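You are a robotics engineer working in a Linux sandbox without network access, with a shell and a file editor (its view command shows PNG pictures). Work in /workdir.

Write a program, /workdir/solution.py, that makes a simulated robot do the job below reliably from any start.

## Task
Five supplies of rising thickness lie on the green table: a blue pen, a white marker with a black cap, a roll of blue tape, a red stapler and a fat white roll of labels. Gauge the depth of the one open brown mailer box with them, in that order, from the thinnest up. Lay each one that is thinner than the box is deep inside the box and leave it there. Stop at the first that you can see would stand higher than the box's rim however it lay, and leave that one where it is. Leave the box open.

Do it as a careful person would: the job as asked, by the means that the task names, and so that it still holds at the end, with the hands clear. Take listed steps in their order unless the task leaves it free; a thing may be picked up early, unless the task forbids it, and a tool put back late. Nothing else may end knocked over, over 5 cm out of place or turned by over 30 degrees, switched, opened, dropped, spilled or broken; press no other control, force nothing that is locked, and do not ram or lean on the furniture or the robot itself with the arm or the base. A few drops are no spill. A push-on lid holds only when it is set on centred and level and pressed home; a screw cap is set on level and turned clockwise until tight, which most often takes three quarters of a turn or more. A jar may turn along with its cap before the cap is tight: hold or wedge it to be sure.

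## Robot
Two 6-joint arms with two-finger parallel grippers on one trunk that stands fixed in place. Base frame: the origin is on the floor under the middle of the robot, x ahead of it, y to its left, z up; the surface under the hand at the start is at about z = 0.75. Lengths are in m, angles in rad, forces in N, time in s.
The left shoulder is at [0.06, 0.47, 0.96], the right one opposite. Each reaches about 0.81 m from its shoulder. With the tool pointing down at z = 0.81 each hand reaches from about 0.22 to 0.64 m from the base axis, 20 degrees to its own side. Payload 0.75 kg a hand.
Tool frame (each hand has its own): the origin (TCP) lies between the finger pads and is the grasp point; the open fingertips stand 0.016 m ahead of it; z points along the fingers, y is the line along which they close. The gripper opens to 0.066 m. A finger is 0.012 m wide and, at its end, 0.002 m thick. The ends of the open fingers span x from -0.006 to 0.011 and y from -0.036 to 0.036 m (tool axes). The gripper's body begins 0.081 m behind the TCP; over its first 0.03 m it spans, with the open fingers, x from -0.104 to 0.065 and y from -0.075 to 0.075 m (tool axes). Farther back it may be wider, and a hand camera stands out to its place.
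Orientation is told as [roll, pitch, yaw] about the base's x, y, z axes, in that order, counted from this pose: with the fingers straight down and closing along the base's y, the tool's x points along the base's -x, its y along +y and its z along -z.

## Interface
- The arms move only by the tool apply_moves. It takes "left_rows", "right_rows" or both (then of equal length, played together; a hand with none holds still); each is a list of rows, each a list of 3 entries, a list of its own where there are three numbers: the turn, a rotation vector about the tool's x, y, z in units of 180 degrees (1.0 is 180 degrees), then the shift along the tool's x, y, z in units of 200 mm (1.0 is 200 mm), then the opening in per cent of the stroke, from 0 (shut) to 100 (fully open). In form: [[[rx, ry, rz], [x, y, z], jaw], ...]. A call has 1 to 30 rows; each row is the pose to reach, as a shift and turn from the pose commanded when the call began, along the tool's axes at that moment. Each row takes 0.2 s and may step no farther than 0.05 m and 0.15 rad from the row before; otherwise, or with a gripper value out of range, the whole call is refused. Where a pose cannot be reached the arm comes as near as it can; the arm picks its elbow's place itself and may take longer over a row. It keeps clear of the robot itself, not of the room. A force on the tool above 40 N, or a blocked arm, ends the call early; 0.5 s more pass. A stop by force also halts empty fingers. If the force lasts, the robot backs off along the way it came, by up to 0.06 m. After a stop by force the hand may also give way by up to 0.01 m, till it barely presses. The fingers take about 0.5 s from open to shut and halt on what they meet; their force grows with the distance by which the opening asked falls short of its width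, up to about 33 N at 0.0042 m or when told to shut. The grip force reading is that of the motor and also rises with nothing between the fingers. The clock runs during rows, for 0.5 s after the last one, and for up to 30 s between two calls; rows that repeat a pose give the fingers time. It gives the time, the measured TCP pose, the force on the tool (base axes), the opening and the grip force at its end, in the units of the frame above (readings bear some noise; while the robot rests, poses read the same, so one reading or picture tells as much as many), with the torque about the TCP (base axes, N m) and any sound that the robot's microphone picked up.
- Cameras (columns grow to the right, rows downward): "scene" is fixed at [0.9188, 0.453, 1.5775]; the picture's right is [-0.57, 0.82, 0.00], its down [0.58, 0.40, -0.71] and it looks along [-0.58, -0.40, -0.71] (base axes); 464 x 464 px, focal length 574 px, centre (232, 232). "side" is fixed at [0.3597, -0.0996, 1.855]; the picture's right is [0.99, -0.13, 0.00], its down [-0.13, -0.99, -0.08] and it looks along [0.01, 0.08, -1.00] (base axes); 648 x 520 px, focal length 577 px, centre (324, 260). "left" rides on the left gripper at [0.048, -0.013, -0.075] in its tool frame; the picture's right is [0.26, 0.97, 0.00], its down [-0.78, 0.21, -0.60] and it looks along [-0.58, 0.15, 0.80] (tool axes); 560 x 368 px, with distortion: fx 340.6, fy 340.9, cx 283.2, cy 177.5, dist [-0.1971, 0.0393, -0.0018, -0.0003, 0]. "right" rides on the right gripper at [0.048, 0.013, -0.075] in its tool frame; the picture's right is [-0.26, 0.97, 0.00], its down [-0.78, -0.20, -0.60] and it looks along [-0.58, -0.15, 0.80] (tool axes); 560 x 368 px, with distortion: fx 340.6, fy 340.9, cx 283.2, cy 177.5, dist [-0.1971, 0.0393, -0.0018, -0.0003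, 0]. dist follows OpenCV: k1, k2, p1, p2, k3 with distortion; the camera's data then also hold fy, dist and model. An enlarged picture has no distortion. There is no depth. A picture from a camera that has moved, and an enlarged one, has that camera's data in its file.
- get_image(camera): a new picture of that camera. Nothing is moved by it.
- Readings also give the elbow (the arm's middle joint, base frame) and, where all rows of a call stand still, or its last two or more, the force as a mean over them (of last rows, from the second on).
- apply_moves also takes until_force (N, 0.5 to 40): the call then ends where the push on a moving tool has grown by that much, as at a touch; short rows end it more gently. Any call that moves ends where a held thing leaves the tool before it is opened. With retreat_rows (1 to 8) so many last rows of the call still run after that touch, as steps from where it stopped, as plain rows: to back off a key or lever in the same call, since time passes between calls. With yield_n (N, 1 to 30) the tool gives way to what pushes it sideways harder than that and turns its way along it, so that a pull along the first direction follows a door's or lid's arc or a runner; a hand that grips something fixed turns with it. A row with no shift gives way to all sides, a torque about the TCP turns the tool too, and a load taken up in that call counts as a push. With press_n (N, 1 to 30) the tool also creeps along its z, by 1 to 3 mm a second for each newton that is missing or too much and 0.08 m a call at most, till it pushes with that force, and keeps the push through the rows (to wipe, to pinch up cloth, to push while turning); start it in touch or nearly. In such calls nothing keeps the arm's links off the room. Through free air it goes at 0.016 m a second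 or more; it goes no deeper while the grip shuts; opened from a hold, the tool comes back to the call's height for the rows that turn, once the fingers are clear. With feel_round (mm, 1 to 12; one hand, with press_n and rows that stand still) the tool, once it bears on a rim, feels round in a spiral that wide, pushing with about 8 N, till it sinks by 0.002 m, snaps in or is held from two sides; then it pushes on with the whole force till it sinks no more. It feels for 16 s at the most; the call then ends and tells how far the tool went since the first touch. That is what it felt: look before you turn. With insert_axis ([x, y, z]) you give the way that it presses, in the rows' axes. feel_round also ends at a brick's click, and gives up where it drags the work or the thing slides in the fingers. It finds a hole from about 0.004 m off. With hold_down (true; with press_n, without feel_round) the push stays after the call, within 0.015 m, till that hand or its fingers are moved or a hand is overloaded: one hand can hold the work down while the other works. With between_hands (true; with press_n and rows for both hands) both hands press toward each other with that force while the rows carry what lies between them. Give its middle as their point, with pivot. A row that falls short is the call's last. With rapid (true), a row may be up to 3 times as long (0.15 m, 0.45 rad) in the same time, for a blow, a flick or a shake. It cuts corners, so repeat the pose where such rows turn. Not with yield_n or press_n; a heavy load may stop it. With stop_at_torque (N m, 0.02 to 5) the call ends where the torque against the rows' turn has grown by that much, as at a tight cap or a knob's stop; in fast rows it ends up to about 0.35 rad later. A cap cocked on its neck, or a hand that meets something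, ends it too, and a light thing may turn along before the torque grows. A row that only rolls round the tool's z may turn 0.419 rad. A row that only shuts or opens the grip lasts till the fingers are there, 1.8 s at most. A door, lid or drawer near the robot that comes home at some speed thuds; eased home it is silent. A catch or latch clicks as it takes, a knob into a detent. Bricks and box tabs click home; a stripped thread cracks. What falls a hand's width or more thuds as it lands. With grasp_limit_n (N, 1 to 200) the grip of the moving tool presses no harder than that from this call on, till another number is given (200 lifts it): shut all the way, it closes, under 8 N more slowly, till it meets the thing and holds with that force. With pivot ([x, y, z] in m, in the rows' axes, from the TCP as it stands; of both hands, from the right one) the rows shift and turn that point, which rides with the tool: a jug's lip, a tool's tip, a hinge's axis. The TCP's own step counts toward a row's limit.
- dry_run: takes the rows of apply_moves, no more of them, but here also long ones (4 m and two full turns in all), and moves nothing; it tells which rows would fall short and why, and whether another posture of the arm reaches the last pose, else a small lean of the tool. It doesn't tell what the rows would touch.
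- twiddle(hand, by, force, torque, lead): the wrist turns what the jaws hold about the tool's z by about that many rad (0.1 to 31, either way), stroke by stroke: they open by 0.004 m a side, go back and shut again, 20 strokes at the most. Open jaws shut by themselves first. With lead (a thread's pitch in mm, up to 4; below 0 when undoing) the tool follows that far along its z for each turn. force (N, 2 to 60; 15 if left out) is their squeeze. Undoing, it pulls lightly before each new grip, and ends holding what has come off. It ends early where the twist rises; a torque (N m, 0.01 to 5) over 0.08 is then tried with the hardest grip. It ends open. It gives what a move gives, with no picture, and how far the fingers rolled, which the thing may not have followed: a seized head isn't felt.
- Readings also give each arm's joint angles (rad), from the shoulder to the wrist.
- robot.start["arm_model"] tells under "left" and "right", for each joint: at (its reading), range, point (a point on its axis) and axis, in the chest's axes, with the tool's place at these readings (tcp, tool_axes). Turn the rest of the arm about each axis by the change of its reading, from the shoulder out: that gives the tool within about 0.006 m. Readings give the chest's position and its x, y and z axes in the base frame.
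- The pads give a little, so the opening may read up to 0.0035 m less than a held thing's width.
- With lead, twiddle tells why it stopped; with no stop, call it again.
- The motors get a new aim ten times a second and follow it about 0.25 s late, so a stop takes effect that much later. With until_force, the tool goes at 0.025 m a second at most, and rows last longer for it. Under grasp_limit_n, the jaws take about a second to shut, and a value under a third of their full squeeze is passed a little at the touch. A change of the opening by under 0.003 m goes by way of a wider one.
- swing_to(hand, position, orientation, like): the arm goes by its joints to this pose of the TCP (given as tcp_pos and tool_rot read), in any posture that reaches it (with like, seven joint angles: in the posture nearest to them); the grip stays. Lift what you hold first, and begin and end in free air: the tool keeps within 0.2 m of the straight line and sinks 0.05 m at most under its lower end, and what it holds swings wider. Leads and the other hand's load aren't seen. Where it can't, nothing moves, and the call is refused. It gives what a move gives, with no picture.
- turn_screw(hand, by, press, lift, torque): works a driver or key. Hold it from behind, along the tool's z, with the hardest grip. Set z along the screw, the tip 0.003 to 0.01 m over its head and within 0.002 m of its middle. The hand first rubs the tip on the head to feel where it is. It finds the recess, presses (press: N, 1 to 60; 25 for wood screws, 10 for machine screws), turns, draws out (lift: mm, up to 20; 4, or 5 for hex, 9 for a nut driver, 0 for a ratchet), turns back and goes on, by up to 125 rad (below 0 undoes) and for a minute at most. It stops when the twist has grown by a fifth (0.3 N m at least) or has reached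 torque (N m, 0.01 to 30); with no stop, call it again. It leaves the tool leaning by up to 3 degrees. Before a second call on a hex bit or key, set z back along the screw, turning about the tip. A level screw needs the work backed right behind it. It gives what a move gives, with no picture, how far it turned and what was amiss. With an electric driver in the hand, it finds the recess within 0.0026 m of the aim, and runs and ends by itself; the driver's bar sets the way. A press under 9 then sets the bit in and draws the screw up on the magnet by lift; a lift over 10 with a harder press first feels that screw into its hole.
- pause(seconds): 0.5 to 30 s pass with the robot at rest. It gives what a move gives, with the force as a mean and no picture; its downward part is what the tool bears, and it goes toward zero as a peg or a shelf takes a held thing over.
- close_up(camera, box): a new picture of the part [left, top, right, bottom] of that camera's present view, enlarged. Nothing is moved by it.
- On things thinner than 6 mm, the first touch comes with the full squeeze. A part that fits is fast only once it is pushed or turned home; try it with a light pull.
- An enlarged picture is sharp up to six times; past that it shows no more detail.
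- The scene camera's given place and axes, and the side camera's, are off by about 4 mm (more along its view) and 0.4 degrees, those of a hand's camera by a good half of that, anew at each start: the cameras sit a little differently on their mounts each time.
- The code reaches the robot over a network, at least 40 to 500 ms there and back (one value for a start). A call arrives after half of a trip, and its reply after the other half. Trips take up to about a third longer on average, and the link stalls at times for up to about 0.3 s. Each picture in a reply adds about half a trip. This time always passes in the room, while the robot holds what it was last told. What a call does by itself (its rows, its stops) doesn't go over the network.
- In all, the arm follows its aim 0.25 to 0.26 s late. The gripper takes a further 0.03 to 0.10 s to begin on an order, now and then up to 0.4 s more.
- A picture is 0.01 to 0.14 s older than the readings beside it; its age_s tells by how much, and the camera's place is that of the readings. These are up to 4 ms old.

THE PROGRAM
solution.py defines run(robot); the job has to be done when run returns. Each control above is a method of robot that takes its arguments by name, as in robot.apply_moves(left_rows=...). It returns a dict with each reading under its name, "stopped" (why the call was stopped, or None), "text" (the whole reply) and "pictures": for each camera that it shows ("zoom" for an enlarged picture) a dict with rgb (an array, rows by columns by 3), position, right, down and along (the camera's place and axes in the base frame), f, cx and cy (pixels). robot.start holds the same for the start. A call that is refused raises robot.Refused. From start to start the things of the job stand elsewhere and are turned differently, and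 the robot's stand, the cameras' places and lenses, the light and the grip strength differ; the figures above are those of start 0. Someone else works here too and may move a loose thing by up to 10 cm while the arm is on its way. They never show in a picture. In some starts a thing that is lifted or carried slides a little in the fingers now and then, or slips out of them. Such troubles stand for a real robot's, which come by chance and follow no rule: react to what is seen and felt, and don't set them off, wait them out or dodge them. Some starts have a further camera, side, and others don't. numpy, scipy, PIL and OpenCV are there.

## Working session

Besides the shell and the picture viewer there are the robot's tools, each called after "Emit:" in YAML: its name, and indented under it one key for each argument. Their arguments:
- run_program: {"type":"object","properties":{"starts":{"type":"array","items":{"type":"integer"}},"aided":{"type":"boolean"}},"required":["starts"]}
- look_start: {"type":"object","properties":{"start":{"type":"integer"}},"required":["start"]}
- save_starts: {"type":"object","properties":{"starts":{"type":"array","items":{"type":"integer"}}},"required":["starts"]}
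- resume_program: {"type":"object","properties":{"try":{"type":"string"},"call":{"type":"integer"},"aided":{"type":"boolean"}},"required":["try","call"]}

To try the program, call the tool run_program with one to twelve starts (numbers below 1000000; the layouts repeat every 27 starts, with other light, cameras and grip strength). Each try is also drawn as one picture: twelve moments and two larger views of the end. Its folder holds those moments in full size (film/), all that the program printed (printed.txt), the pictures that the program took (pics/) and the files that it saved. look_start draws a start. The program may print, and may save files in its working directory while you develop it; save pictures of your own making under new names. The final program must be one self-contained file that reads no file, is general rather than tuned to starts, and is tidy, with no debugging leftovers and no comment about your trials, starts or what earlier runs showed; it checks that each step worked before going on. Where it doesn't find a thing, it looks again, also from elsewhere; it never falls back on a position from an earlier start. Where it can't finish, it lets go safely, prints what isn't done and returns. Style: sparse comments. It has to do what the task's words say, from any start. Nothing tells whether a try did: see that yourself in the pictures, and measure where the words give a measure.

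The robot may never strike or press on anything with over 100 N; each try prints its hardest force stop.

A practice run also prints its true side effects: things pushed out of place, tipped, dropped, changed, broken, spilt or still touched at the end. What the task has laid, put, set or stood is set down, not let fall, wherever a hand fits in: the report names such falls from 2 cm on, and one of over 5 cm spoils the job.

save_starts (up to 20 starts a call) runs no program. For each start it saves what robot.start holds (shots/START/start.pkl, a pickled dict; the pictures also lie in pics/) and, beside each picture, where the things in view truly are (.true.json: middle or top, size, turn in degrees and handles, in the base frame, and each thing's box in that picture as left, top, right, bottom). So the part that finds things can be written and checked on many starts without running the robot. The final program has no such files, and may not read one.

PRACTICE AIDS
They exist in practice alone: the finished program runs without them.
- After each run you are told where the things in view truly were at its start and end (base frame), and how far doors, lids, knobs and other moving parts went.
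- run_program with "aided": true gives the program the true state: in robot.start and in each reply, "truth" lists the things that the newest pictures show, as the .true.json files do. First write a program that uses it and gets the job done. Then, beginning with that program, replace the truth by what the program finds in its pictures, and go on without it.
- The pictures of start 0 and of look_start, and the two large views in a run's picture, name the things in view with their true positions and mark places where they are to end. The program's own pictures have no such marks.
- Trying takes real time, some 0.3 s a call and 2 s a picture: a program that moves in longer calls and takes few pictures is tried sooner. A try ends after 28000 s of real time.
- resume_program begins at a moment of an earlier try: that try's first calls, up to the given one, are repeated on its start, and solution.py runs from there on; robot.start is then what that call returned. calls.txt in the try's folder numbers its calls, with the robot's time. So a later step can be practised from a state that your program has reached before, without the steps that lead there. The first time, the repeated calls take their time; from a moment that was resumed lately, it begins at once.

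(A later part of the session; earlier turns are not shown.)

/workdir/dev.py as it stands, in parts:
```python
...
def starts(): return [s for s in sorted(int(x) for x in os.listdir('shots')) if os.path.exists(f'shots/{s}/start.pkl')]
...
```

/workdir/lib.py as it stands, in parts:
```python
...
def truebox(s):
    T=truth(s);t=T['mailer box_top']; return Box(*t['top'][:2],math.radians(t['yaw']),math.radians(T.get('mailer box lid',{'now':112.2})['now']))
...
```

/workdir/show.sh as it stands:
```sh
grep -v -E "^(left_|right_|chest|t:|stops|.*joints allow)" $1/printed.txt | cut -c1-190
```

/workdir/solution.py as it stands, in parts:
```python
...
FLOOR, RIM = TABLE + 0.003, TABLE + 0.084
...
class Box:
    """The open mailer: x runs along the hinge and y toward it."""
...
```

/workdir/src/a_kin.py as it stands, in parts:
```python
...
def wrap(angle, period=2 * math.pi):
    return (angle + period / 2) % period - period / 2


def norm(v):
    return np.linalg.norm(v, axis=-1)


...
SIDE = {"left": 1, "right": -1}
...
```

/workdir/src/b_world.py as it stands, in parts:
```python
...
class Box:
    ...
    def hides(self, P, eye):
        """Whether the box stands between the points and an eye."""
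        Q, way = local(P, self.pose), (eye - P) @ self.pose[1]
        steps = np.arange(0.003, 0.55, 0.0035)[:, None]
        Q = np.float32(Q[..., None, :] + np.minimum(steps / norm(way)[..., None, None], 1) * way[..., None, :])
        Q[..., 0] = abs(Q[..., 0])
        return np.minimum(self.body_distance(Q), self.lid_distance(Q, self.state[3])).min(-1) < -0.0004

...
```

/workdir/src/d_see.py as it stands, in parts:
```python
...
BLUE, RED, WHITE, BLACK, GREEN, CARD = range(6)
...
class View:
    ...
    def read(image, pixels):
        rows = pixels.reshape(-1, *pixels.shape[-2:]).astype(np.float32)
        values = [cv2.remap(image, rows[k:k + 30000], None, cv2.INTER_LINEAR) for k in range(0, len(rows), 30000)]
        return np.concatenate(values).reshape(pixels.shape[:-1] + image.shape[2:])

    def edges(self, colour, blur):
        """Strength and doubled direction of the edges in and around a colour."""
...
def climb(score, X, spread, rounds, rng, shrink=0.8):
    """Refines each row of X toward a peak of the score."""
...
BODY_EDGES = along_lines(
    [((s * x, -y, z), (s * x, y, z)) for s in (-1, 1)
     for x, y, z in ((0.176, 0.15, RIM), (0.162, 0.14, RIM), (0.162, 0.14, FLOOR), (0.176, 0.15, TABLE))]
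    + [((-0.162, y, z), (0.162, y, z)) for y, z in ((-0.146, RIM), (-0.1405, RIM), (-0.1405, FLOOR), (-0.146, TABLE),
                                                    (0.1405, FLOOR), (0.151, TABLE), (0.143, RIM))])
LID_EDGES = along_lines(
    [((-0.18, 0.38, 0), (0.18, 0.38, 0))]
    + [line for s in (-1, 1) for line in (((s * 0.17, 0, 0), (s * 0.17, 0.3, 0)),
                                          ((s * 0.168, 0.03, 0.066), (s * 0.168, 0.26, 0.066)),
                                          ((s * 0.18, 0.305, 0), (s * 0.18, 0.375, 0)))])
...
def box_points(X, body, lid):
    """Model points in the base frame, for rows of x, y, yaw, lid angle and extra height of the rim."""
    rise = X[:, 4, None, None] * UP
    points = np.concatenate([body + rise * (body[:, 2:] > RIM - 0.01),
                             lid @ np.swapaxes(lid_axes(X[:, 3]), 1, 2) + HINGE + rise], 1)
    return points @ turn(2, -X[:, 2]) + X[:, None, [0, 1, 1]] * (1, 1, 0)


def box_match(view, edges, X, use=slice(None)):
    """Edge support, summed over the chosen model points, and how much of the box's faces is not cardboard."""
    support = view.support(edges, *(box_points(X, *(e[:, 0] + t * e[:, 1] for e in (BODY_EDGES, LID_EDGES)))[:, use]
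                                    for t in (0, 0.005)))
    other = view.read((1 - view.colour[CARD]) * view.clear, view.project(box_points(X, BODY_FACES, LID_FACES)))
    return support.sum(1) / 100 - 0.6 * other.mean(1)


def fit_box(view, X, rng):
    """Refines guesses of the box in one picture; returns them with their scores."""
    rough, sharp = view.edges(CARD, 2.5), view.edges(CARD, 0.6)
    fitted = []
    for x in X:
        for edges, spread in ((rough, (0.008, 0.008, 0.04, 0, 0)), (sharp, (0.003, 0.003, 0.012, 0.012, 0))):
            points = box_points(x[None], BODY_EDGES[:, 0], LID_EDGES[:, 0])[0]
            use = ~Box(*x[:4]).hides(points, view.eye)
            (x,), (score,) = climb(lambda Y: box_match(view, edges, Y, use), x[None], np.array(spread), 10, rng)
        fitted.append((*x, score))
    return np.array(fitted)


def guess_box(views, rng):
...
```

View /workdir/v/a.png

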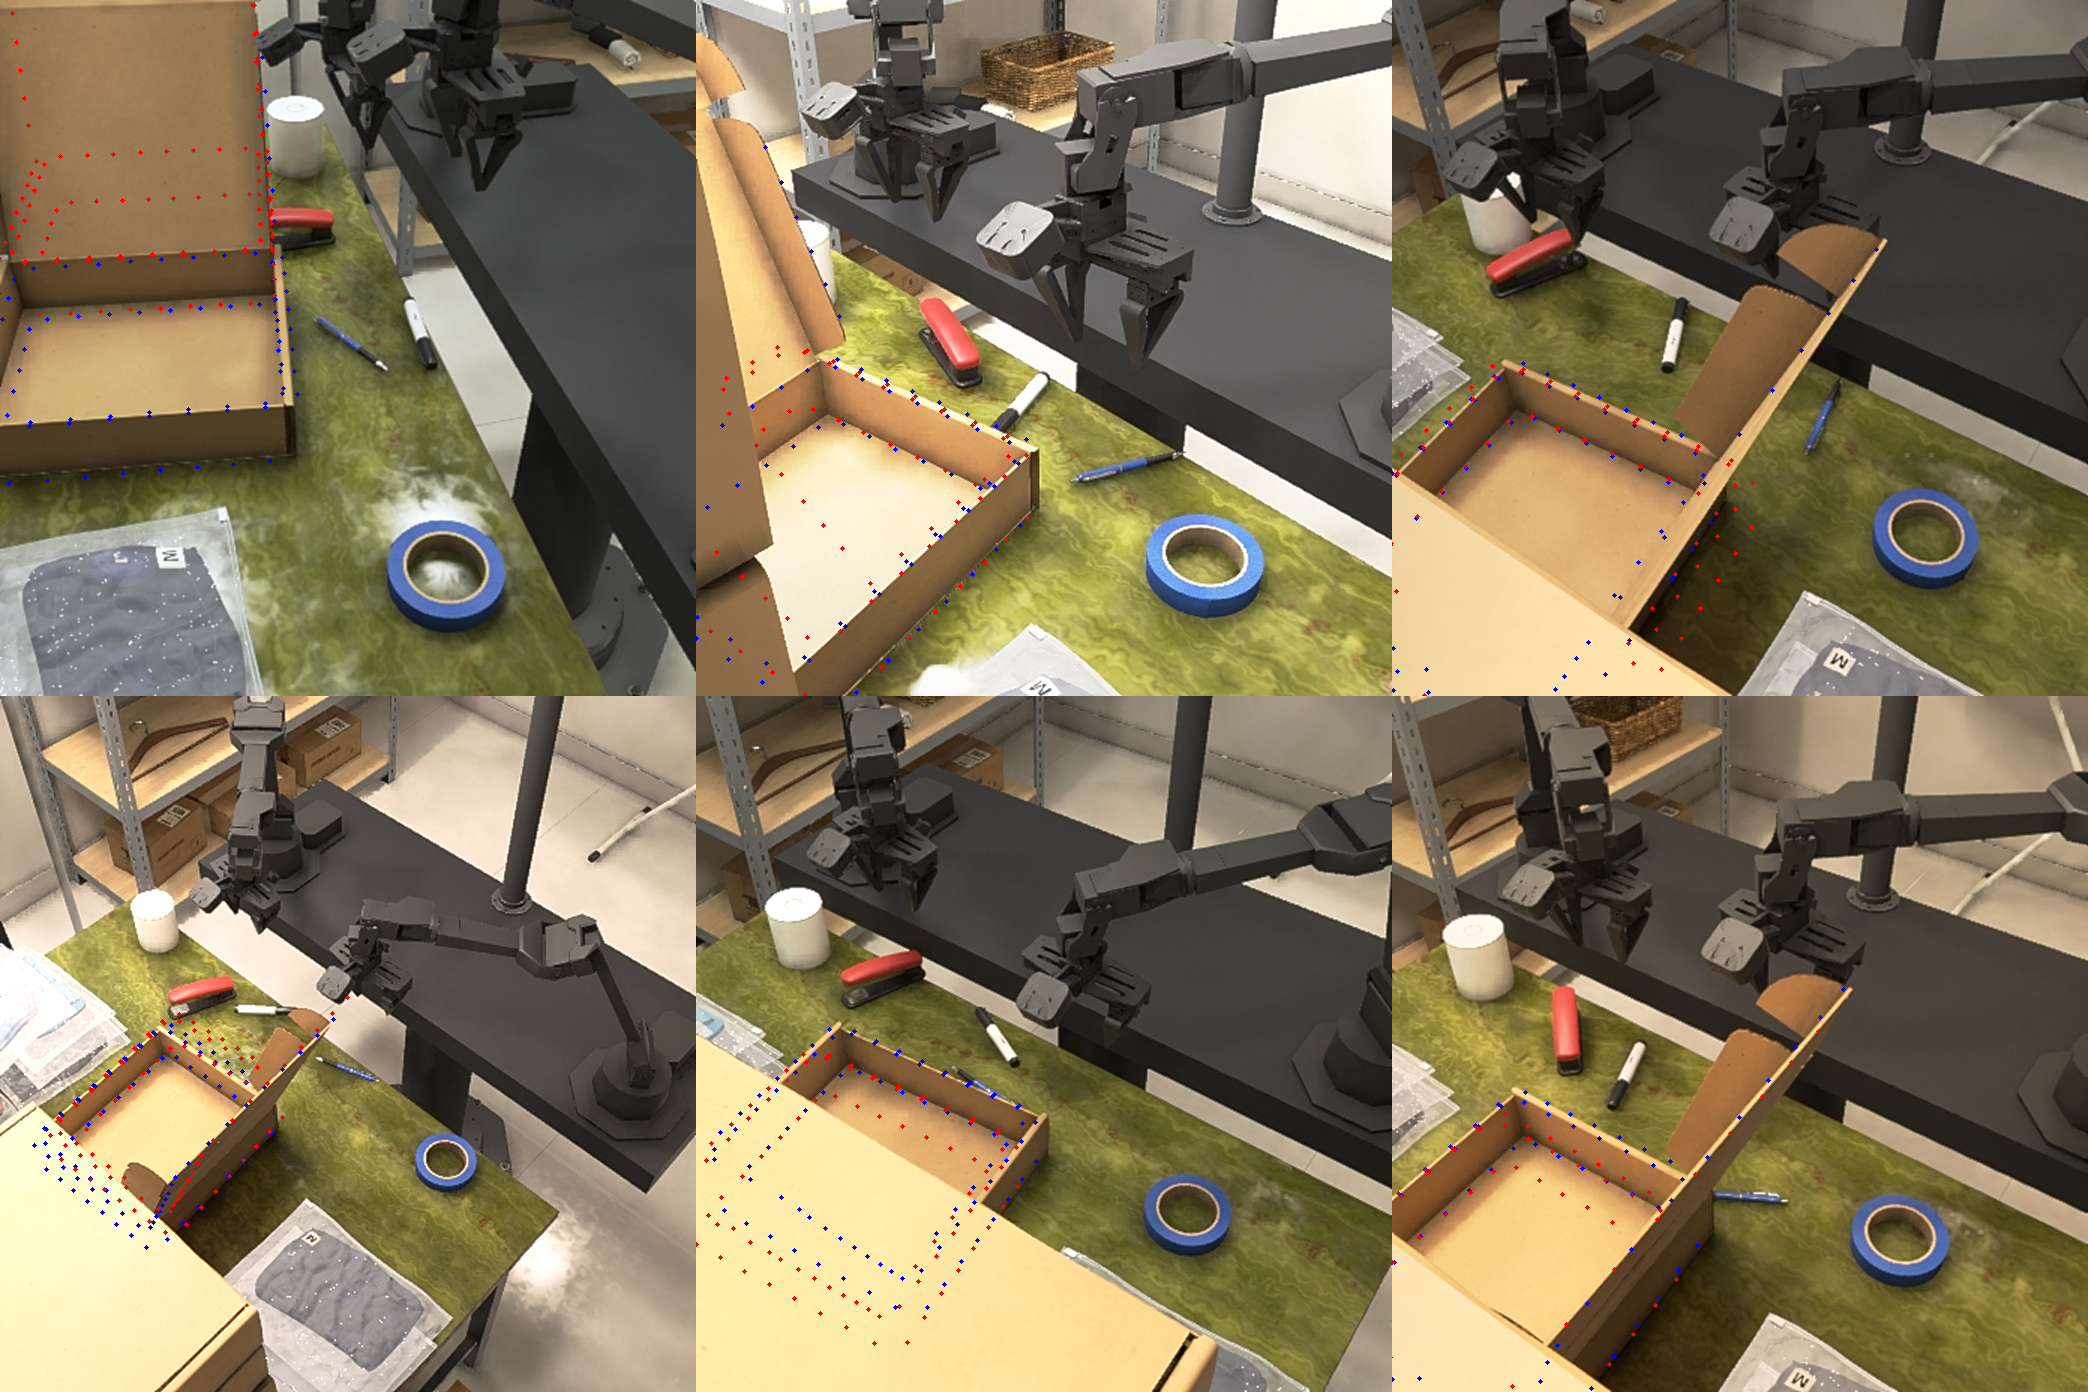

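```bash
cd /workdir && python - <<'E'
p='/workdir/src/d_see.py'; s=open(p).read()
s+='''

def locate_box(views, rng, known=None):
    """The box's place, lid angle and depth as all pictures together show them, and the score of that."""
    fixed = [view for view in views if view.camera not in SIDE]
    X = guess_box(fixed, rng) if known is None else np.array([[*known.state, 0], [*known.state[:3], 3.05, 0]])
    for jitter in (0.008, 0):
        fits = np.array([fit_box(view, X, rng) for view in views])
        scores = fits[..., 5] - (norm(fits[..., :2] - np.median(fits[:len(fixed), :, :2], 0)) / 0.1) ** 2
        best = np.average(scores, 0, [1 if view in fixed else 0.5 for view in views]).argmax()
        fits = fits[:len(fixed), best]
        weights = np.maximum(fits[:, 5], 0.01) ** 2 * [1 if view.camera == "side" else 0.6 for view in fixed]
        x = np.average(fits[:, :5], 0, weights)
        X = np.vstack([fits[:, :5], x + rng.normal(size=(7, 5)) * jitter * (1, 1, 2, 1, 0)])
        views = fixed
    depths = [climb(lambda Y: box_match(view, view.edges(CARD, 0.6), Y, box_in_sight(view, fit)) - (Y[:, 4] / 0.03) ** 2,
                    fit[None, :5], np.array([0.001, 0.001, 0.003, 0.003, 0.003]), 10, rng)[0][0, 4]
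              for view, fit in zip(fixed, fits)]
    return Box(*x[:4]), RIM - FLOOR + np.average(depths, 0, weights), fits[:, 5].max()
'''
s=s.replace('''            points = box_points(x[None], BODY_EDGES[:, 0], LID_EDGES[:, 0])[0]
            use = ~Box(*x[:4]).hides(points, view.eye)
''','''            use = box_in_sight(view, x)
''')
s=s.replace('''def fit_box(''','''def box_in_sight(view, x):
    return ~Box(*x[:4]).hides(box_points(x[None, :5], BODY_EDGES[:, 0], LID_EDGES[:, 0])[0], view.eye)


def fit_box(''')
open(p,'w').write(s)
E
cat > t_box.py <<'E'
from lib import *
rng=np.random.default_rng(int(time.time()))
cams=sys.argv[1].split(','); E=[]
for s in [int(a) for a in sys.argv[2:]] or starts():
    V=views(s); b=truebox(s); t0=time.time()
    B,depth,sc=locate_box([V[c] for c in cams],rng); f=B.state
    e=[*((f[:2]-b.state[:2])*1000)@b.pose[1][:2,:2],math.degrees(wrap(f[2]-b.state[2])),math.degrees(f[3]-b.state[3]),depth*1000]; 
    bad=abs(np.array(e[:4])).max()>20
    if not bad: E.append(e)
    if abs(np.array(e[:4])).max()>11 or abs(e[2])>1.5 or abs(e[3])>2: print('BAD' if bad else '   ',s,np.round(e,1),'%.2f'%sc,'%.1fs'%(time.time()-t0),flush=True)
E=np.array(E); print(len(E),'mean',E.mean(0),'sd',E.std(0),'depth',E[:,4].min(),E[:,4].max())
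E
(OMP_NUM_THREADS=1 python t_box.py side,scene > v/o1.txt & OMP_NUM_THREADS=1 python t_box.py scene,left,right > v/o2.txt; wait); cat v/o1.txt v/o2.txt
```

```text
    5 [-15.6   0.1   0.6  -0.1  79.7] 0.54 3.9s
    9 [-12.    4.9   0.4   0.1  79.3] 0.53 3.5s
    21 [-4.2 -5.6 -0.1  2.8 80.2] 0.38 3.6s
    29 [ 1.2 -0.1 -0.8 -2.  81.6] 0.51 3.7s
    7777 [  1.3 -11.3   0.1   0.2  80. ] 0.62 3.8s
56 mean [ 0.303 -0.539  0.119  0.248 80.114] sd [5.04  4.226 0.449 0.795 0.608] depth 78.33106688419615 81.59250230434792
    1 [-10.6  14.3  -0.5   1.2  79.2] 0.41 2.6s
    5 [-12.2   1.3   0.6   0.1  79. ] 0.54 2.5s
    7 [ 8.6 -9.1  0.3 -2.9 82. ] 0.46 2.5s
    8 [-0.8 -4.1 -0.9  2.1 78.7] 0.38 2.4s
    9 [-12.2   9.3   0.3   0.   80.7] 0.54 2.3s
    14 [13.   0.5 -0.3  0.5 80.3] 0.60 2.3s
    18 [-13.4  -7.6   0.5   0.6  79.4] 0.30 2.3s
    21 [ 6.1 -8.8  0.1  2.1 78.2] 0.25 2.3s
    24 [-11.    5.6   0.4  -3.1  79. ] 0.42 2.3s
    27 [-1.3 -0.4 -1.5  3.8 81.5] 0.47 2.2s
    29 [-2.6 -4.3 -0.5 -4.4 82. ] 0.52 2.3s
    30 [16.5 -0.6  0.3  0.7 80.4] 0.56 2.2s
    33 [ 5.8  1.2 -2.   0.7 78.8] 0.39 2.4s
    1001 [-2.9 -4.9 -0.5  4.1 79.9] 0.46 2.5s
    7777 [  7.1 -11.7   1.1  -0.2  80.3] 0.56 2.4s
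    20011 [ -8.5 -11.5  -1.   -2.4  79.8] 0.45 2.4s
    234567 [-11.6  15.8  -1.5  -0.2  80.9] 0.47 2.9s
    456790 [  6.7 -10.9   0.6   2.3  80.8] 0.51 3.0s
    901235 [ 2.1 12.8  0.1 -0.5 79. ] 0.55 3.1s
56 mean [ 1.479 -0.905  0.042  0.031 80.144] sd [7.026 6.39  0.707 1.418 1.063] depth 78.23329034792965 83.19107089012263
```

```bash
cd /workdir && sh show.sh runs/007_start0 | grep -E "lower|relaxed|touched|==|planned" | sed -n 1,400p | awk '{print}' | cut -c1-110 | sed -n 60,200p
```

```text
   lower -0.0033 err [1.9 0.6 4.7] [-15.9, -14.8, 9.9]
   lower -0.0061 err [2.1 0.7 5.8] [-14.8, -13.0, 10.8]
touched True 0.0165
== tape [-0.879  0.933 -0.883  0.     0.     0.326  1.18  -0.1   -0.006  3.252  0.071 -0.245 -0.005]
   lower 0.0082 err [-2.6  3.  -1.8] [-4.2, 1.5, 6.2]
   lower 0.0055 err [-2.1  2.9 -1.9] [-2.5, 1.2, 7.1]
   lower 0.0027 err [-2.2  2.9 -1.7] [-2.0, 1.0, 6.8]
   lower 0.0 err [-1.8  2.5 -1.6] [-3.5, 0.6, 7.1]
touched False width 0.0176 32.8
planned rest [0.369 0.001 0.75 ] 56 fall 0.0 clear [0.005]
   lower 0.0081 err [-1.1  2.7 -4.7] [-1.6, 4.5, 4.4]
   lower 0.0053 err [-0.9  2.7 -4.8] [-2.6, 4.2, 4.4]
   lower 0.0024 err [-1.   2.3 -4. ] [-2.7, 4.8, 5.9]
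   lower -0.0004 err [-0.6  1.7 -1.7] [-7.1, 11.6, 7.7]
   lower -0.0033 err [-0.2  1.   0.8] [-7.0, 11.4, 9.9]
touched True 0.0173
== tape [-0.879  0.933 -0.883  0.     0.     0.301  1.503 -0.1   -0.008  3.261  0.088 -0.245 -0.015]
   lower 0.0082 err [-1.7  4.  -5.5] [-8.9, 21.6, 4.9]
   lower 0.0055 err [-1.7  4.1 -5.6] [-9.7, 21.2, 4.9]
   lower 0.0027 err [-1.9  4.2 -5.5] [-9.9, 22.8, 6.2]
   lower 0.0 err [-1.7  3.6 -4.9] [-10.2, 21.8, 5.7]
touched False width 0.0179 33.1
planned rest [ 0.396 -0.112  0.75 ] -15 fall 0.0 clear [0.005]
== tape [-0.879 -0.933 -0.883  0.     0.     0.308  2.074 -0.1   -0.008  3.261  0.073 -0.248 -0.016]
   lower 0.0082 err [ 1.  -0.9 -1.2] [2.6, 6.1, 4.3]
   lower 0.0055 err [ 1.1 -0.8 -0.7] [1.6, 5.4, 4.6]
   lower 0.0027 err [ 1.1 -0.8 -0.9] [2.0, 4.1, 4.4]
   lower 0.0 err [ 1.  -0.7 -0.3] [2.2, 4.5, 5.2]
touched False width 0.0156 32.8
planned rest [0.549 0.029 0.753] -168 fall 0.014 clear [0.01079475]
   lower 0.0081 err [2.7 2.  5.9] [7.4, 4.9, 5.9]
   lower 0.0053 err [3.2 2.1 7.8] [4.5, 3.2, 7.4]
touched True 0.0152
== stapler [-0.851 -0.181  0.626  0.237  0.021  0.641  0.    -0.06  -0.051 -2.288 -0.073  0.048 -0.016]
   lower 0.0082 err [-0.1  0.5  1. ] [0.7, -0.4, 5.4]
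   lower 0.0055 err [-1.8 -0.2  0.8] [-2.1, -2.1, 7.2]
   lower 0.0027 err [-2.1 -0.3  1.5] [-1.3, -3.5, 9.2]
   lower 0.0 err [-2.2 -0.4  1.9] [-1.0, -1.7, 10.3]
touched False width 0.0001 25.6
== stapler [-0.851 -0.181  0.626  0.237 -0.002  0.459  0.    -0.062 -0.05  -2.332  0.073  0.048 -0.022]
   lower 0.0082 err [-0.5  1.1  0.2] [1.7, -0.4, 5.0]
   lower 0.0055 err [-0.7  0.9  0.2] [4.0, 0.7, 4.7]
   lower 0.0027 err [-0.8  0.8  0.2] [2.1, -0.2, 5.1]
   lower 0.0 err [-0.8  0.7  0.1] [3.0, 0.6, 4.8]
touched False width 0.032 33.2
planned rest [ 0.604 -0.049  0.753] -127 fall 0.006 clear [0.01023104]
   lower 0.0081 err [-0.8  1.  -2.4] [3.9, 2.3, 3.1]
   lower 0.0053 err [-1.8  1.1 -2.4] [-4.2, -2.9, 2.9]
   lower 0.0024 err [-2.2  0.6 -3.6] [-3.2, -2.2, 2.8]
   lower -0.0004 err [-2.   1.1 -1.7] [-4.3, -3.4, 4.0]
   lower -0.0033 err [-1.3  1.4  0.7] [5.7, 4.2, 4.2]
touched True 0.032
```

```bash
cd /workdir && for r in 008_start17 008_start9; do sh show.sh runs/$r | grep -E "lower|relaxed|touched|==|planned|TROUBLE" | cut -c1-100 | head -95; done
```

```text
== pen [ 0.588  0.418 -0.205  0.    -0.009  0.418  0.     0.101  0.084  0.008  0.206  0.241 -0.014]
   lower 0.014 pos [ 1.   1.3 15.1] [-4.3, -7.8, 5.9] 0.0 0.0
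   lower 0.011 pos [ 0.7  1.  10.5] [-0.3, -2.6, 5.1] -0.8 -1.6
   lower 0.008 pos [-0.7  0.3  6.7] [2.0, 2.7, 4.5] -1.0 -1.6
   lower 0.005 pos [-1.3 -0.7  2.7] [-3.1, -5.5, 5.6] 0.5 -1.8
   lower 0.002 pos [-0.4  1.1  1.2] [-10.1, -12.8, 6.6] 1.2 0.1
   lower -0.001 pos [0.2 1.7 0.6] [-7.2, -10.0, 7.5] 1.9 2.4
   lower -0.004 pos [0.8 2.3 0.5] [1.7, 1.0, 8.5] 2.8 5.1
   lower -0.007 pos [0.7 2.2 0.3] [4.0, 5.9, 11.5] 5.8 8.0
   relaxed [0.5 2.1 0.4] [-3.6, -5.8, -0.6]
touched True width 0.0084 33.0
planned rest [0.377 0.119 0.75 ] -147 fall 0.0 clear [0.00379509]
   lower 0.014 pos [ 1.6  0.6 13. ] [-4.6, -14.3, 5.7] 0.0 0.0
   lower 0.011 pos [ 1.7  1.2 10.5] [-0.5, -1.9, 4.3] -1.4 0.5
   lower 0.008 pos [ 0.9 -0.4  7. ] [2.2, 3.6, 4.7] -0.3 -0.2
   lower 0.005 pos [ 0.1 -1.1  3.9] [-2.9, -9.8, 7.3] 2.6 -0.1
   lower 0.002 pos [0.2 1.2 3.9] [-2.7, -9.4, 6.9] 2.2 2.9
   lower -0.001 pos [0.4 2.1 3.8] [-3.4, -11.5, 8.2] 3.5 5.8
   lower -0.004 pos [0.5 2.4 3.6] [2.2, 8.8, 11.0] 6.3 8.6
   relaxed [0.6 2.5 3.8] [-3.1, -6.9, 0.6]
touched True 0.0084
== pen [ 0.588 -0.418 -0.205  0.    -0.006  0.426  0.     0.1    0.081  0.009  0.209  0.227 -0.013]
   lower 0.014 pos [ 0.3  0.3 14.3] [2.5, -4.0, 5.1] 0.0 0.0
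   lower 0.011 pos [-0.2  0.8  9.7] [0.3, -2.2, 5.8] 0.7 -1.6
   lower 0.008 pos [-1.2  2.4  5.2] [-6.4, 10.2, 5.8] 0.4 -2.3
   lower 0.005 pos [ 1.6 -0.4  4.8] [-7.5, 11.9, 6.0] 0.2 1.1
   lower 0.002 pos [ 1.3 -0.5  2.2] [-4.6, 7.8, 4.6] -1.2 1.0
   lower -0.001 pos [ 1.3 -1.7 -0.3] [2.8, -3.5, 5.2] -0.6 0.9
   lower -0.004 pos [ 0.7 -0.7 -1.7] [1.0, -2.0, 8.4] 2.9 2.3
   lower -0.007 pos [ 0.8 -0.8 -1.8] [1.4, -4.8, 11.7] 6.2 5.2
   relaxed [ 0.7 -0.8 -1.6] [-3.6, 8.1, 0.1]
touched True width 0.0084 33.4
planned rest [0.556 0.116 0.753] 92 fall 0.014 clear [0.00421987]
   lower 0.014 pos [-0.3  0.2  9.9] [-10.4, 3.8, 4.8] 0.0 0.0
   lower 0.011 pos [ 0.4 -0.2  6.4] [-28.9, 12.4, 4.5] -0.3 -0.5
   lower 0.008 pos [ 0.8 -0.7  6. ] [7.1, -2.1, 4.4] -0.2 2.4
   lower 0.005 pos [-0.6 -0.3  2.1] [-0.4, 2.0, 5.2] 0.7 1.2
   lower 0.002 pos [-1.  -0.1  0.4] [-22.8, 11.2, 6.1] 1.4 1.9
   lower -0.001 pos [ 2.3 -0.6 -1.7] [6.8, -0.8, 6.7] 1.9 2.2
   lower -0.004 pos [ 2.7  0.4 -3.8] [7.9, -2.1, 5.9] 0.9 2.6
   lower -0.0062 pos [ 1.4  1.5 -5.8] [25.1, -8.2, 4.3] -0.9 2.4
   relaxed [ 1.3  1.6 -6.1] [7.0, -4.2, -1.3]
touched False 0.0085
== marker [-0.344  0.057  0.591  0.     0.04   0.345  0.    -0.16   0.041  1.722 -0.051 -0.564 -0.01
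   lower 0.014 pos [-1.1 -8.7 32.9] [-0.7, -5.0, 13.8] 0.0 0.0
   lower 0.011 pos [-1.3 -8.4 32.6] [1.8, -10.3, 14.7] 0.9 2.7
   lower 0.008 pos [-1.8 -8.  32. ] [-0.3, -9.6, 17.6] 3.4 3.8
   lower 0.005 pos [-1.4 -7.3 31.8] [0.2, -11.3, 17.4] 3.1 6.6
   lower 0.002 pos [-1.4 -6.8 31.4] [1.1, -11.4, 19.0] 4.8 9.1
   relaxed [-3.4 -7.3 31.4] [-2.6, 5.2, 1.7]
touched True width 0.0 26.0
TROUBLE missed
== marker [ 0.64   0.86  -0.683  0.    -0.003  0.256  0.     0.097  0.088  2.496 -0.218  0.185 -0.00
   lower 0.014 pos [ 4.2 -4.7 30.7] [8.1, -18.6, 17.7] 0.0 0.0
   lower 0.011 pos [ 0.2 -3.1 30.7] [10.6, -24.5, 5.1] -12.6 3.0
   lower 0.008 pos [ 0.1 -2.9 30.5] [9.2, -24.2, 5.9] -5.5 4.3
   lower 0.005 pos [ 0.1 -2.8 30.3] [8.0, -22.2, 7.1] 1.2 5.6
   lower 0.002 pos [ 0.3 -2.7 29.7] [6.5, -20.4, 9.1] 2.6 6.6
   lower -0.001 pos [ 0.3 -2.8 29.6] [6.8, -20.2, 11.0] 4.5 9.5
   relaxed [ 0.4 -2.9 30. ] [-4.6, 9.5, 0.0]
touched True width 0.0001 26.2
TROUBLE missed
== marker [ 0.428  0.233 -0.535  0.    -0.04  -0.441  0.     0.116  0.081 -3.216  0.215  0.161 -0.02
   lower 0.014 pos [ 5.9 -4.2 32.2] [5.7, -7.6, 17.1] 0.0 0.0
   lower 0.011 pos [ 1.8 -2.9 32.2] [10.1, -22.2, 5.5] -11.6 3.0
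   lower 0.008 pos [ 1.1 -2.9 31.9] [10.3, -20.7, 6.5] -4.8 4.2
   lower 0.005 pos [ 1.1 -3.  31.7] [9.7, -19.4, 7.5] 1.0 5.5
   lower 0.002 pos [ 0.8 -2.8 31.5] [10.0, -19.0, 7.6] 0.6 7.0
   lower -0.001 pos [ 0.5 -3.  31.5] [8.2, -18.3, 10.0] 2.5 8.6
   lower -0.004 pos [ 0.5 -3.1 31.2] [7.6, -17.2, 12.4] 4.9 11.3
   relaxed [ 0.8 -3.3 31.8] [-5.1, 10.5, -0.8]
touched True width 0.0 25.6
TROUBLE missed
== marker [ 0.859  0.013  0.461  0.    -0.037 -0.637  0.     0.117  0.079 -3.09   0.212  0.071 -0.00
   lower 0.014 pos [ 5.9 -3.9 30.8] [10.5, -16.8, 16.0] 0.0 0.0
   lower 0.011 pos [ 1.7 -3.5 31. ] [10.4, -22.1, 4.5] -11.5 3.2
   lower 0.008 pos [ 0.3 -2.9 30.6] [11.2, -23.0, 4.4] -5.8 4.2
   lower 0.005 pos [ 0.1 -2.7 30.3] [10.3, -22.5, 5.4] 0.9 5.3
   lower 0.002 pos [ 0.3 -2.8 30. ] [9.7, -20.2, 7.9] 3.0 6.7
   lower -0.001 pos [ 0.2 -2.8 30. ] [7.0, -14.5, 9.6] 4.6 9.7
   relaxed [ 0.5 -3.  30.2] [9.9, -24.5, 1.3]
touched True width 0.0001 26.0
TROUBLE missed
== marker [ 0.859  0.013  0.461  0.    -0.04  -0.671  0.     0.123  0.084 -3.059  0.211  0.068 -0.01
   lower 0.014 pos [ 6.1 -3.9 32.6] [11.0, -20.4, 12.2] 0.0 0.0
   lower 0.011 pos [ 1.7 -2.6 32.3] [11.1, -24.6, 4.1] -8.1 2.7
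   lower 0.008 pos [ 1.1 -2.8 32.2] [8.5, -17.1, 4.9] -3.2 4.2
   lower 0.005 pos [ 0.5 -3.  32.2] [8.6, -17.0, 7.6] 2.7 5.9
   lower 0.002 pos [ 0.3 -3.  31.8] [11.4, -22.7, 8.2] 3.3 8.5
   lower -0.001 pos [ 0.  -3.1 31.8] [10.0, -21.9, 9.5] 4.6 11.5
   relaxed [ 0.3 -3.4 32.1] [5.8, -13.4, 0.4]
touched True width 0.0003 24.9
TROUBLE missed
== tape [ 0.638 -0.949 -0.221  0.849  0.    -0.612  0.759  0.103  0.046 -2.265 -0.123  0.229 -0.   ]
   lower 0.014 pos [ 0.7 -1.6 15.5] [2.1, -3.9, 5.3] 0.0 0.0
== pen [ 0.87   0.288 -0.288  0.    -0.031 -0.785  0.     0.131  0.027 -2.767  0.226  0.361  0.   ]
   lower 0.014 pos [ 0.6 -0.8 14. ] [2.3, -3.5, 5.4] 0.0 0.0
   lower 0.011 pos [ 0.4 -0.3 10.5] [2.0, -2.4, 5.3] -0.1 -0.5
   lower 0.008 pos [0.2 0.1 7. ] [0.9, -1.5, 5.0] -0.3 -0.7
   lower 0.005 pos [-0.1 -0.   4.7] [1.9, -2.2, 4.7] -0.6 0.2
   lower 0.002 pos [-0.1 -0.1  3.3] [2.5, -2.8, 9.6] 4.4 1.7
   relaxed [-0.  -0.   3.5] [-2.5, 3.9, -1.1]
touched True width 0.0087 28.3
planned rest [0.529 0.374 0.75 ] -39 fall 0.0 clear [0.005]
   lower 0.014 pos [ 2.6 -1.9 19.2] [3.8, -2.7, 11.6] 0.0 0.0
   lower 0.011 pos [ 2.6 -1.9 17.6] [6.9, -3.9, 12.6] 1.0 1.4
   lower 0.008 pos [ 2.5 -1.5 16.8] [4.1, -2.0, 13.8] 1.7 2.9
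   lower 0.005 pos [ 2.3 -1.4 14.7] [7.4, -3.2, 15.4] 2.8 3.1
   lower 0.002 pos [ 2.4 -0.9 13.3] [7.8, -4.2, 16.2] 3.6 4.7
   relaxed [ 2.2 -0.3 14.9] [-6.4, -0.9, 1.7]
touched True 0.009
== pen [ 0.87  -0.288 -0.288  0.    -0.043 -0.782  0.     0.131  0.024 -2.871  0.263  0.459 -0.002]
   lower 0.014 pos [ 1.4  0.8 16.2] [3.0, 0.9, 6.2] 0.0 0.0
   lower 0.011 pos [ 0.7  0.3 12.6] [3.8, 1.8, 6.4] 0.2 -0.6
   lower 0.008 pos [-0.6 -0.3  9.3] [-1.8, 1.2, 7.7] 1.4 -0.6
   lower 0.005 pos [-0.8 -1.2  5.8] [-7.3, -2.4, 8.2] 1.8 -0.8
   lower 0.002 pos [2.1 0.1 4.2] [-8.2, -2.3, 8.3] 1.2 0.7
   lower -0.001 pos [2.9 0.5 3.1] [-4.5, 0.1, 11.1] 3.4 2.5
   lower -0.004 pos [3.4 1.  2.7] [-4.2, 4.3, 15.2] 7.5 5.1
   relaxed [3.4 0.9 3.2] [-9.9, 4.5, 3.5]
touched True width 0.0086 28.9
planned rest [0.704 0.065 0.753] -63 fall 0.016 clear [-0.00318985]
   lower 0.014 pos [ 0.3  0.2 12.6] [-2.2, 2.4, 7.6] 0.0 0.0
   lower 0.011 pos [ 0.5  0.1 12.6] [-12.2, 8.1, 8.6] 1.0 3.0
   lower 0.008 pos [ 1.5 -0.6 12.7] [8.6, -3.4, 10.9] 2.8 4.6
   lower 0.005 pos [ 1.9 -0.6 11.3] [18.4, -10.2, 12.5] 4.4 6.2
   relaxed [ 2.3 -0.5 15.2] [-21.0, 12.4, 0.1]
touched True 0.0086
== marker [ 0.816 -0.044  0.528  0.     0.034  0.368  0.     0.105  0.134  0.154 -0.069 -0.493 -0.00
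   lower 0.014 pos [-0.7 -8.3 42.2] [1.0, -16.9, 25.4] 0.0 0.0
   lower 0.011 pos [-0.5 -7.5 42.8] [3.6, -20.1, 13.9] -11.5 3.6
   lower 0.008 pos [-0.4 -7.3 43.1] [2.3, -19.8, 13.5] -6.1 5.1
   lower 0.005 pos [-0.4 -7.2 43.2] [3.2, -18.9, 15.0] 1.1 6.4
   lower 0.002 pos [-0.6 -7.1 43.7] [2.1, -19.2, 15.7] 1.2 8.3
   lower -0.001 pos [-0.5 -6.4 43.8] [2.8, -20.9, 16.4] 1.4 9.7
   relaxed [-1.1 -6.5 44.5] [4.3, -10.2, 1.9]
touched True width 0.0 22.6
TROUBLE missed
== marker [-0.155  0.742 -0.04   0.    -0.019 -0.543  0.    -0.052  0.064 -2.112  0.128  0.803  0.00
   lower 0.014 pos [ 8.   6.2 45.6] [11.8, 6.7, 36.4] 0.0 0.0
   lower 0.011 pos [ 7.6  6.3 46. ] [12.9, 9.9, 25.9] -10.5 3.4
   lower 0.008 pos [ 7.3  6.1 46.1] [14.6, 11.4, 18.4] -12.8 4.8
   lower 0.005 pos [ 7.   6.  46.2] [15.7, 13.5, 21.1] -4.8 6.2
   lower 0.002 pos [ 6.6  5.9 46.4] [16.7, 14.2, 22.4] -1.1 7.8
   lower -0.001 pos [ 6.2  5.7 46.5] [18.1, 17.4, 25.6] 3.2 9.4
   relaxed [ 6.1  5.9 47.6] [-9.4, -11.6, -2.1]
touched True width 0.0 22.6
TROUBLE missed
== marker [-0.99   0.437 -0.505  0.    -0.04  -0.658  0.    -0.052  0.068 -2.072  0.317  0.814 -0.  
   lower 0.014 pos [ 6.7  6.7 45.1] [9.4, 7.7, 36.5] 0.0 0.0
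   lower 0.011 pos [ 6.2  6.6 45.5] [11.0, 9.6, 26.5] -10.0 3.4
   lower 0.008 pos [ 6.1  6.6 45.6] [12.1, 10.0, 20.6] -10.9 4.8
   lower 0.005 pos [ 5.7  6.5 45.7] [13.5, 12.7, 22.1] -4.4 6.2
   lower 0.002 pos [ 5.3  6.1 46. ] [15.1, 14.5, 23.3] -1.0 7.9
   lower -0.001 pos [ 4.9  5.8 46.1] [17.6, 15.2, 24.9] 1.6 9.5
   relaxed [ 4.9  6.3 46.4] [2.3, 0.8, 0.6]
touched True width 0.0 22.2
TROUBLE missed
== marker [-0.99   0.437 -0.505  0.    -0.04  -0.694  0.    -0.054  0.085 -1.878  0.361  0.817 -0.02
TROUBLE the right arm was stopped: stopped in row 1 (right hand): the force on the tool passed its l
== marker [-0.99   0.437 -0.505  0.    -0.04  -0.794  0.    -0.053  0.084 -1.879  0.421  0.844 -0.02
   lower 0.014 pos [ 5.3  4.1 44.1] [10.5, 7.0, 36.2] 0.0 0.0
   lower 0.011 pos [ 5.   4.5 44.6] [11.4, 9.7, 26.0] -10.2 3.5
   lower 0.008 pos [ 4.7  4.3 44.9] [12.5, 8.0, 20.2] -10.9 5.0
   lower 0.005 pos [ 4.5  4.3 45. ] [13.5, 10.8, 20.3] -5.7 6.4
   lower 0.002 pos [ 4.   4.2 45.3] [14.6, 12.9, 24.1] 1.0 8.0
   lower -0.001 pos [ 3.9  4.2 45.3] [15.3, 12.7, 26.2] 2.1 9.4
   relaxed [ 3.9  4.4 45.5] [2.5, 2.0, 2.5]
touched True width 0.0 22.7
TROUBLE missed
== tape [-0.533  0.6   -0.81   0.995  0.    -0.514 -2.132 -0.068  0.099 -1.431 -0.054  0.429 -0.026]
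   lower 0.014 pos [ 1.1  0.5 15.3] [2.1, 0.3, 6.5] 0.0 0.0
   lower 0.011 pos [ 0.7 -0.  12. ] [3.1, -0.4, 7.3] 0.8 -0.3
   lower 0.008 pos [0.1 0.1 9. ] [2.7, 0.0, 6.2] -0.7 -0.2
   lower 0.005 pos [-0.5 -0.1  5.4] [1.4, 0.0, 5.9] -0.6 -0.6
   lower 0.002 pos [-0.2 -0.3  2.4] [3.3, -0.3, 5.5] -0.8 -0.6
   lower -0.001 pos [-0.3 -0.1 -0.7] [2.4, -0.5, 7.8] 1.6 -0.7
   lower -0.004 pos [ 0.1 -0.1 -1. ] [-4.4, 1.5, 16.6] 10.3 2.3
   relaxed [-0.2 -0.2 -0.6] [-3.8, 1.3, -0.6]
touched True width 0.0159 28.3
planned rest [0.416 0.001 0.75 ] 1 fall 0.0 clear [-0.01044114]
   lower 0.014 pos [ 1.  -2.4 21.4] [4.7, -4.8, 8.7] 0.0 0.0
   lower 0.011 pos [ 0.1 -1.1 17.9] [4.7, -5.7, 10.4] 1.7 -0.5
   lower 0.008 pos [-0.2 -0.4 15.1] [4.9, -4.8, 9.9] 0.3 -0.1
   lower 0.005 pos [ 0.2  0.2 13.1] [-3.9, 4.7, 11.3] 1.4 1.0
   lower 0.002 pos [ 0.9 -0.6 12.2] [8.6, -9.1, 19.1] 9.0 3.0
   relaxed [ 2.  -1.  15.3] [-11.7, 12.0, 1.3]
touched True 0.0161
== tape [-0.849 -0.58   0.283  0.361  0.    -0.377  1.283 -0.108  0.046 -0.187 -0.241  0.078 -0.025]
   lower 0.014 pos [ 0.7  0.7 14.7] [-4.2, -7.5, 5.4] 0.0 0.0
```

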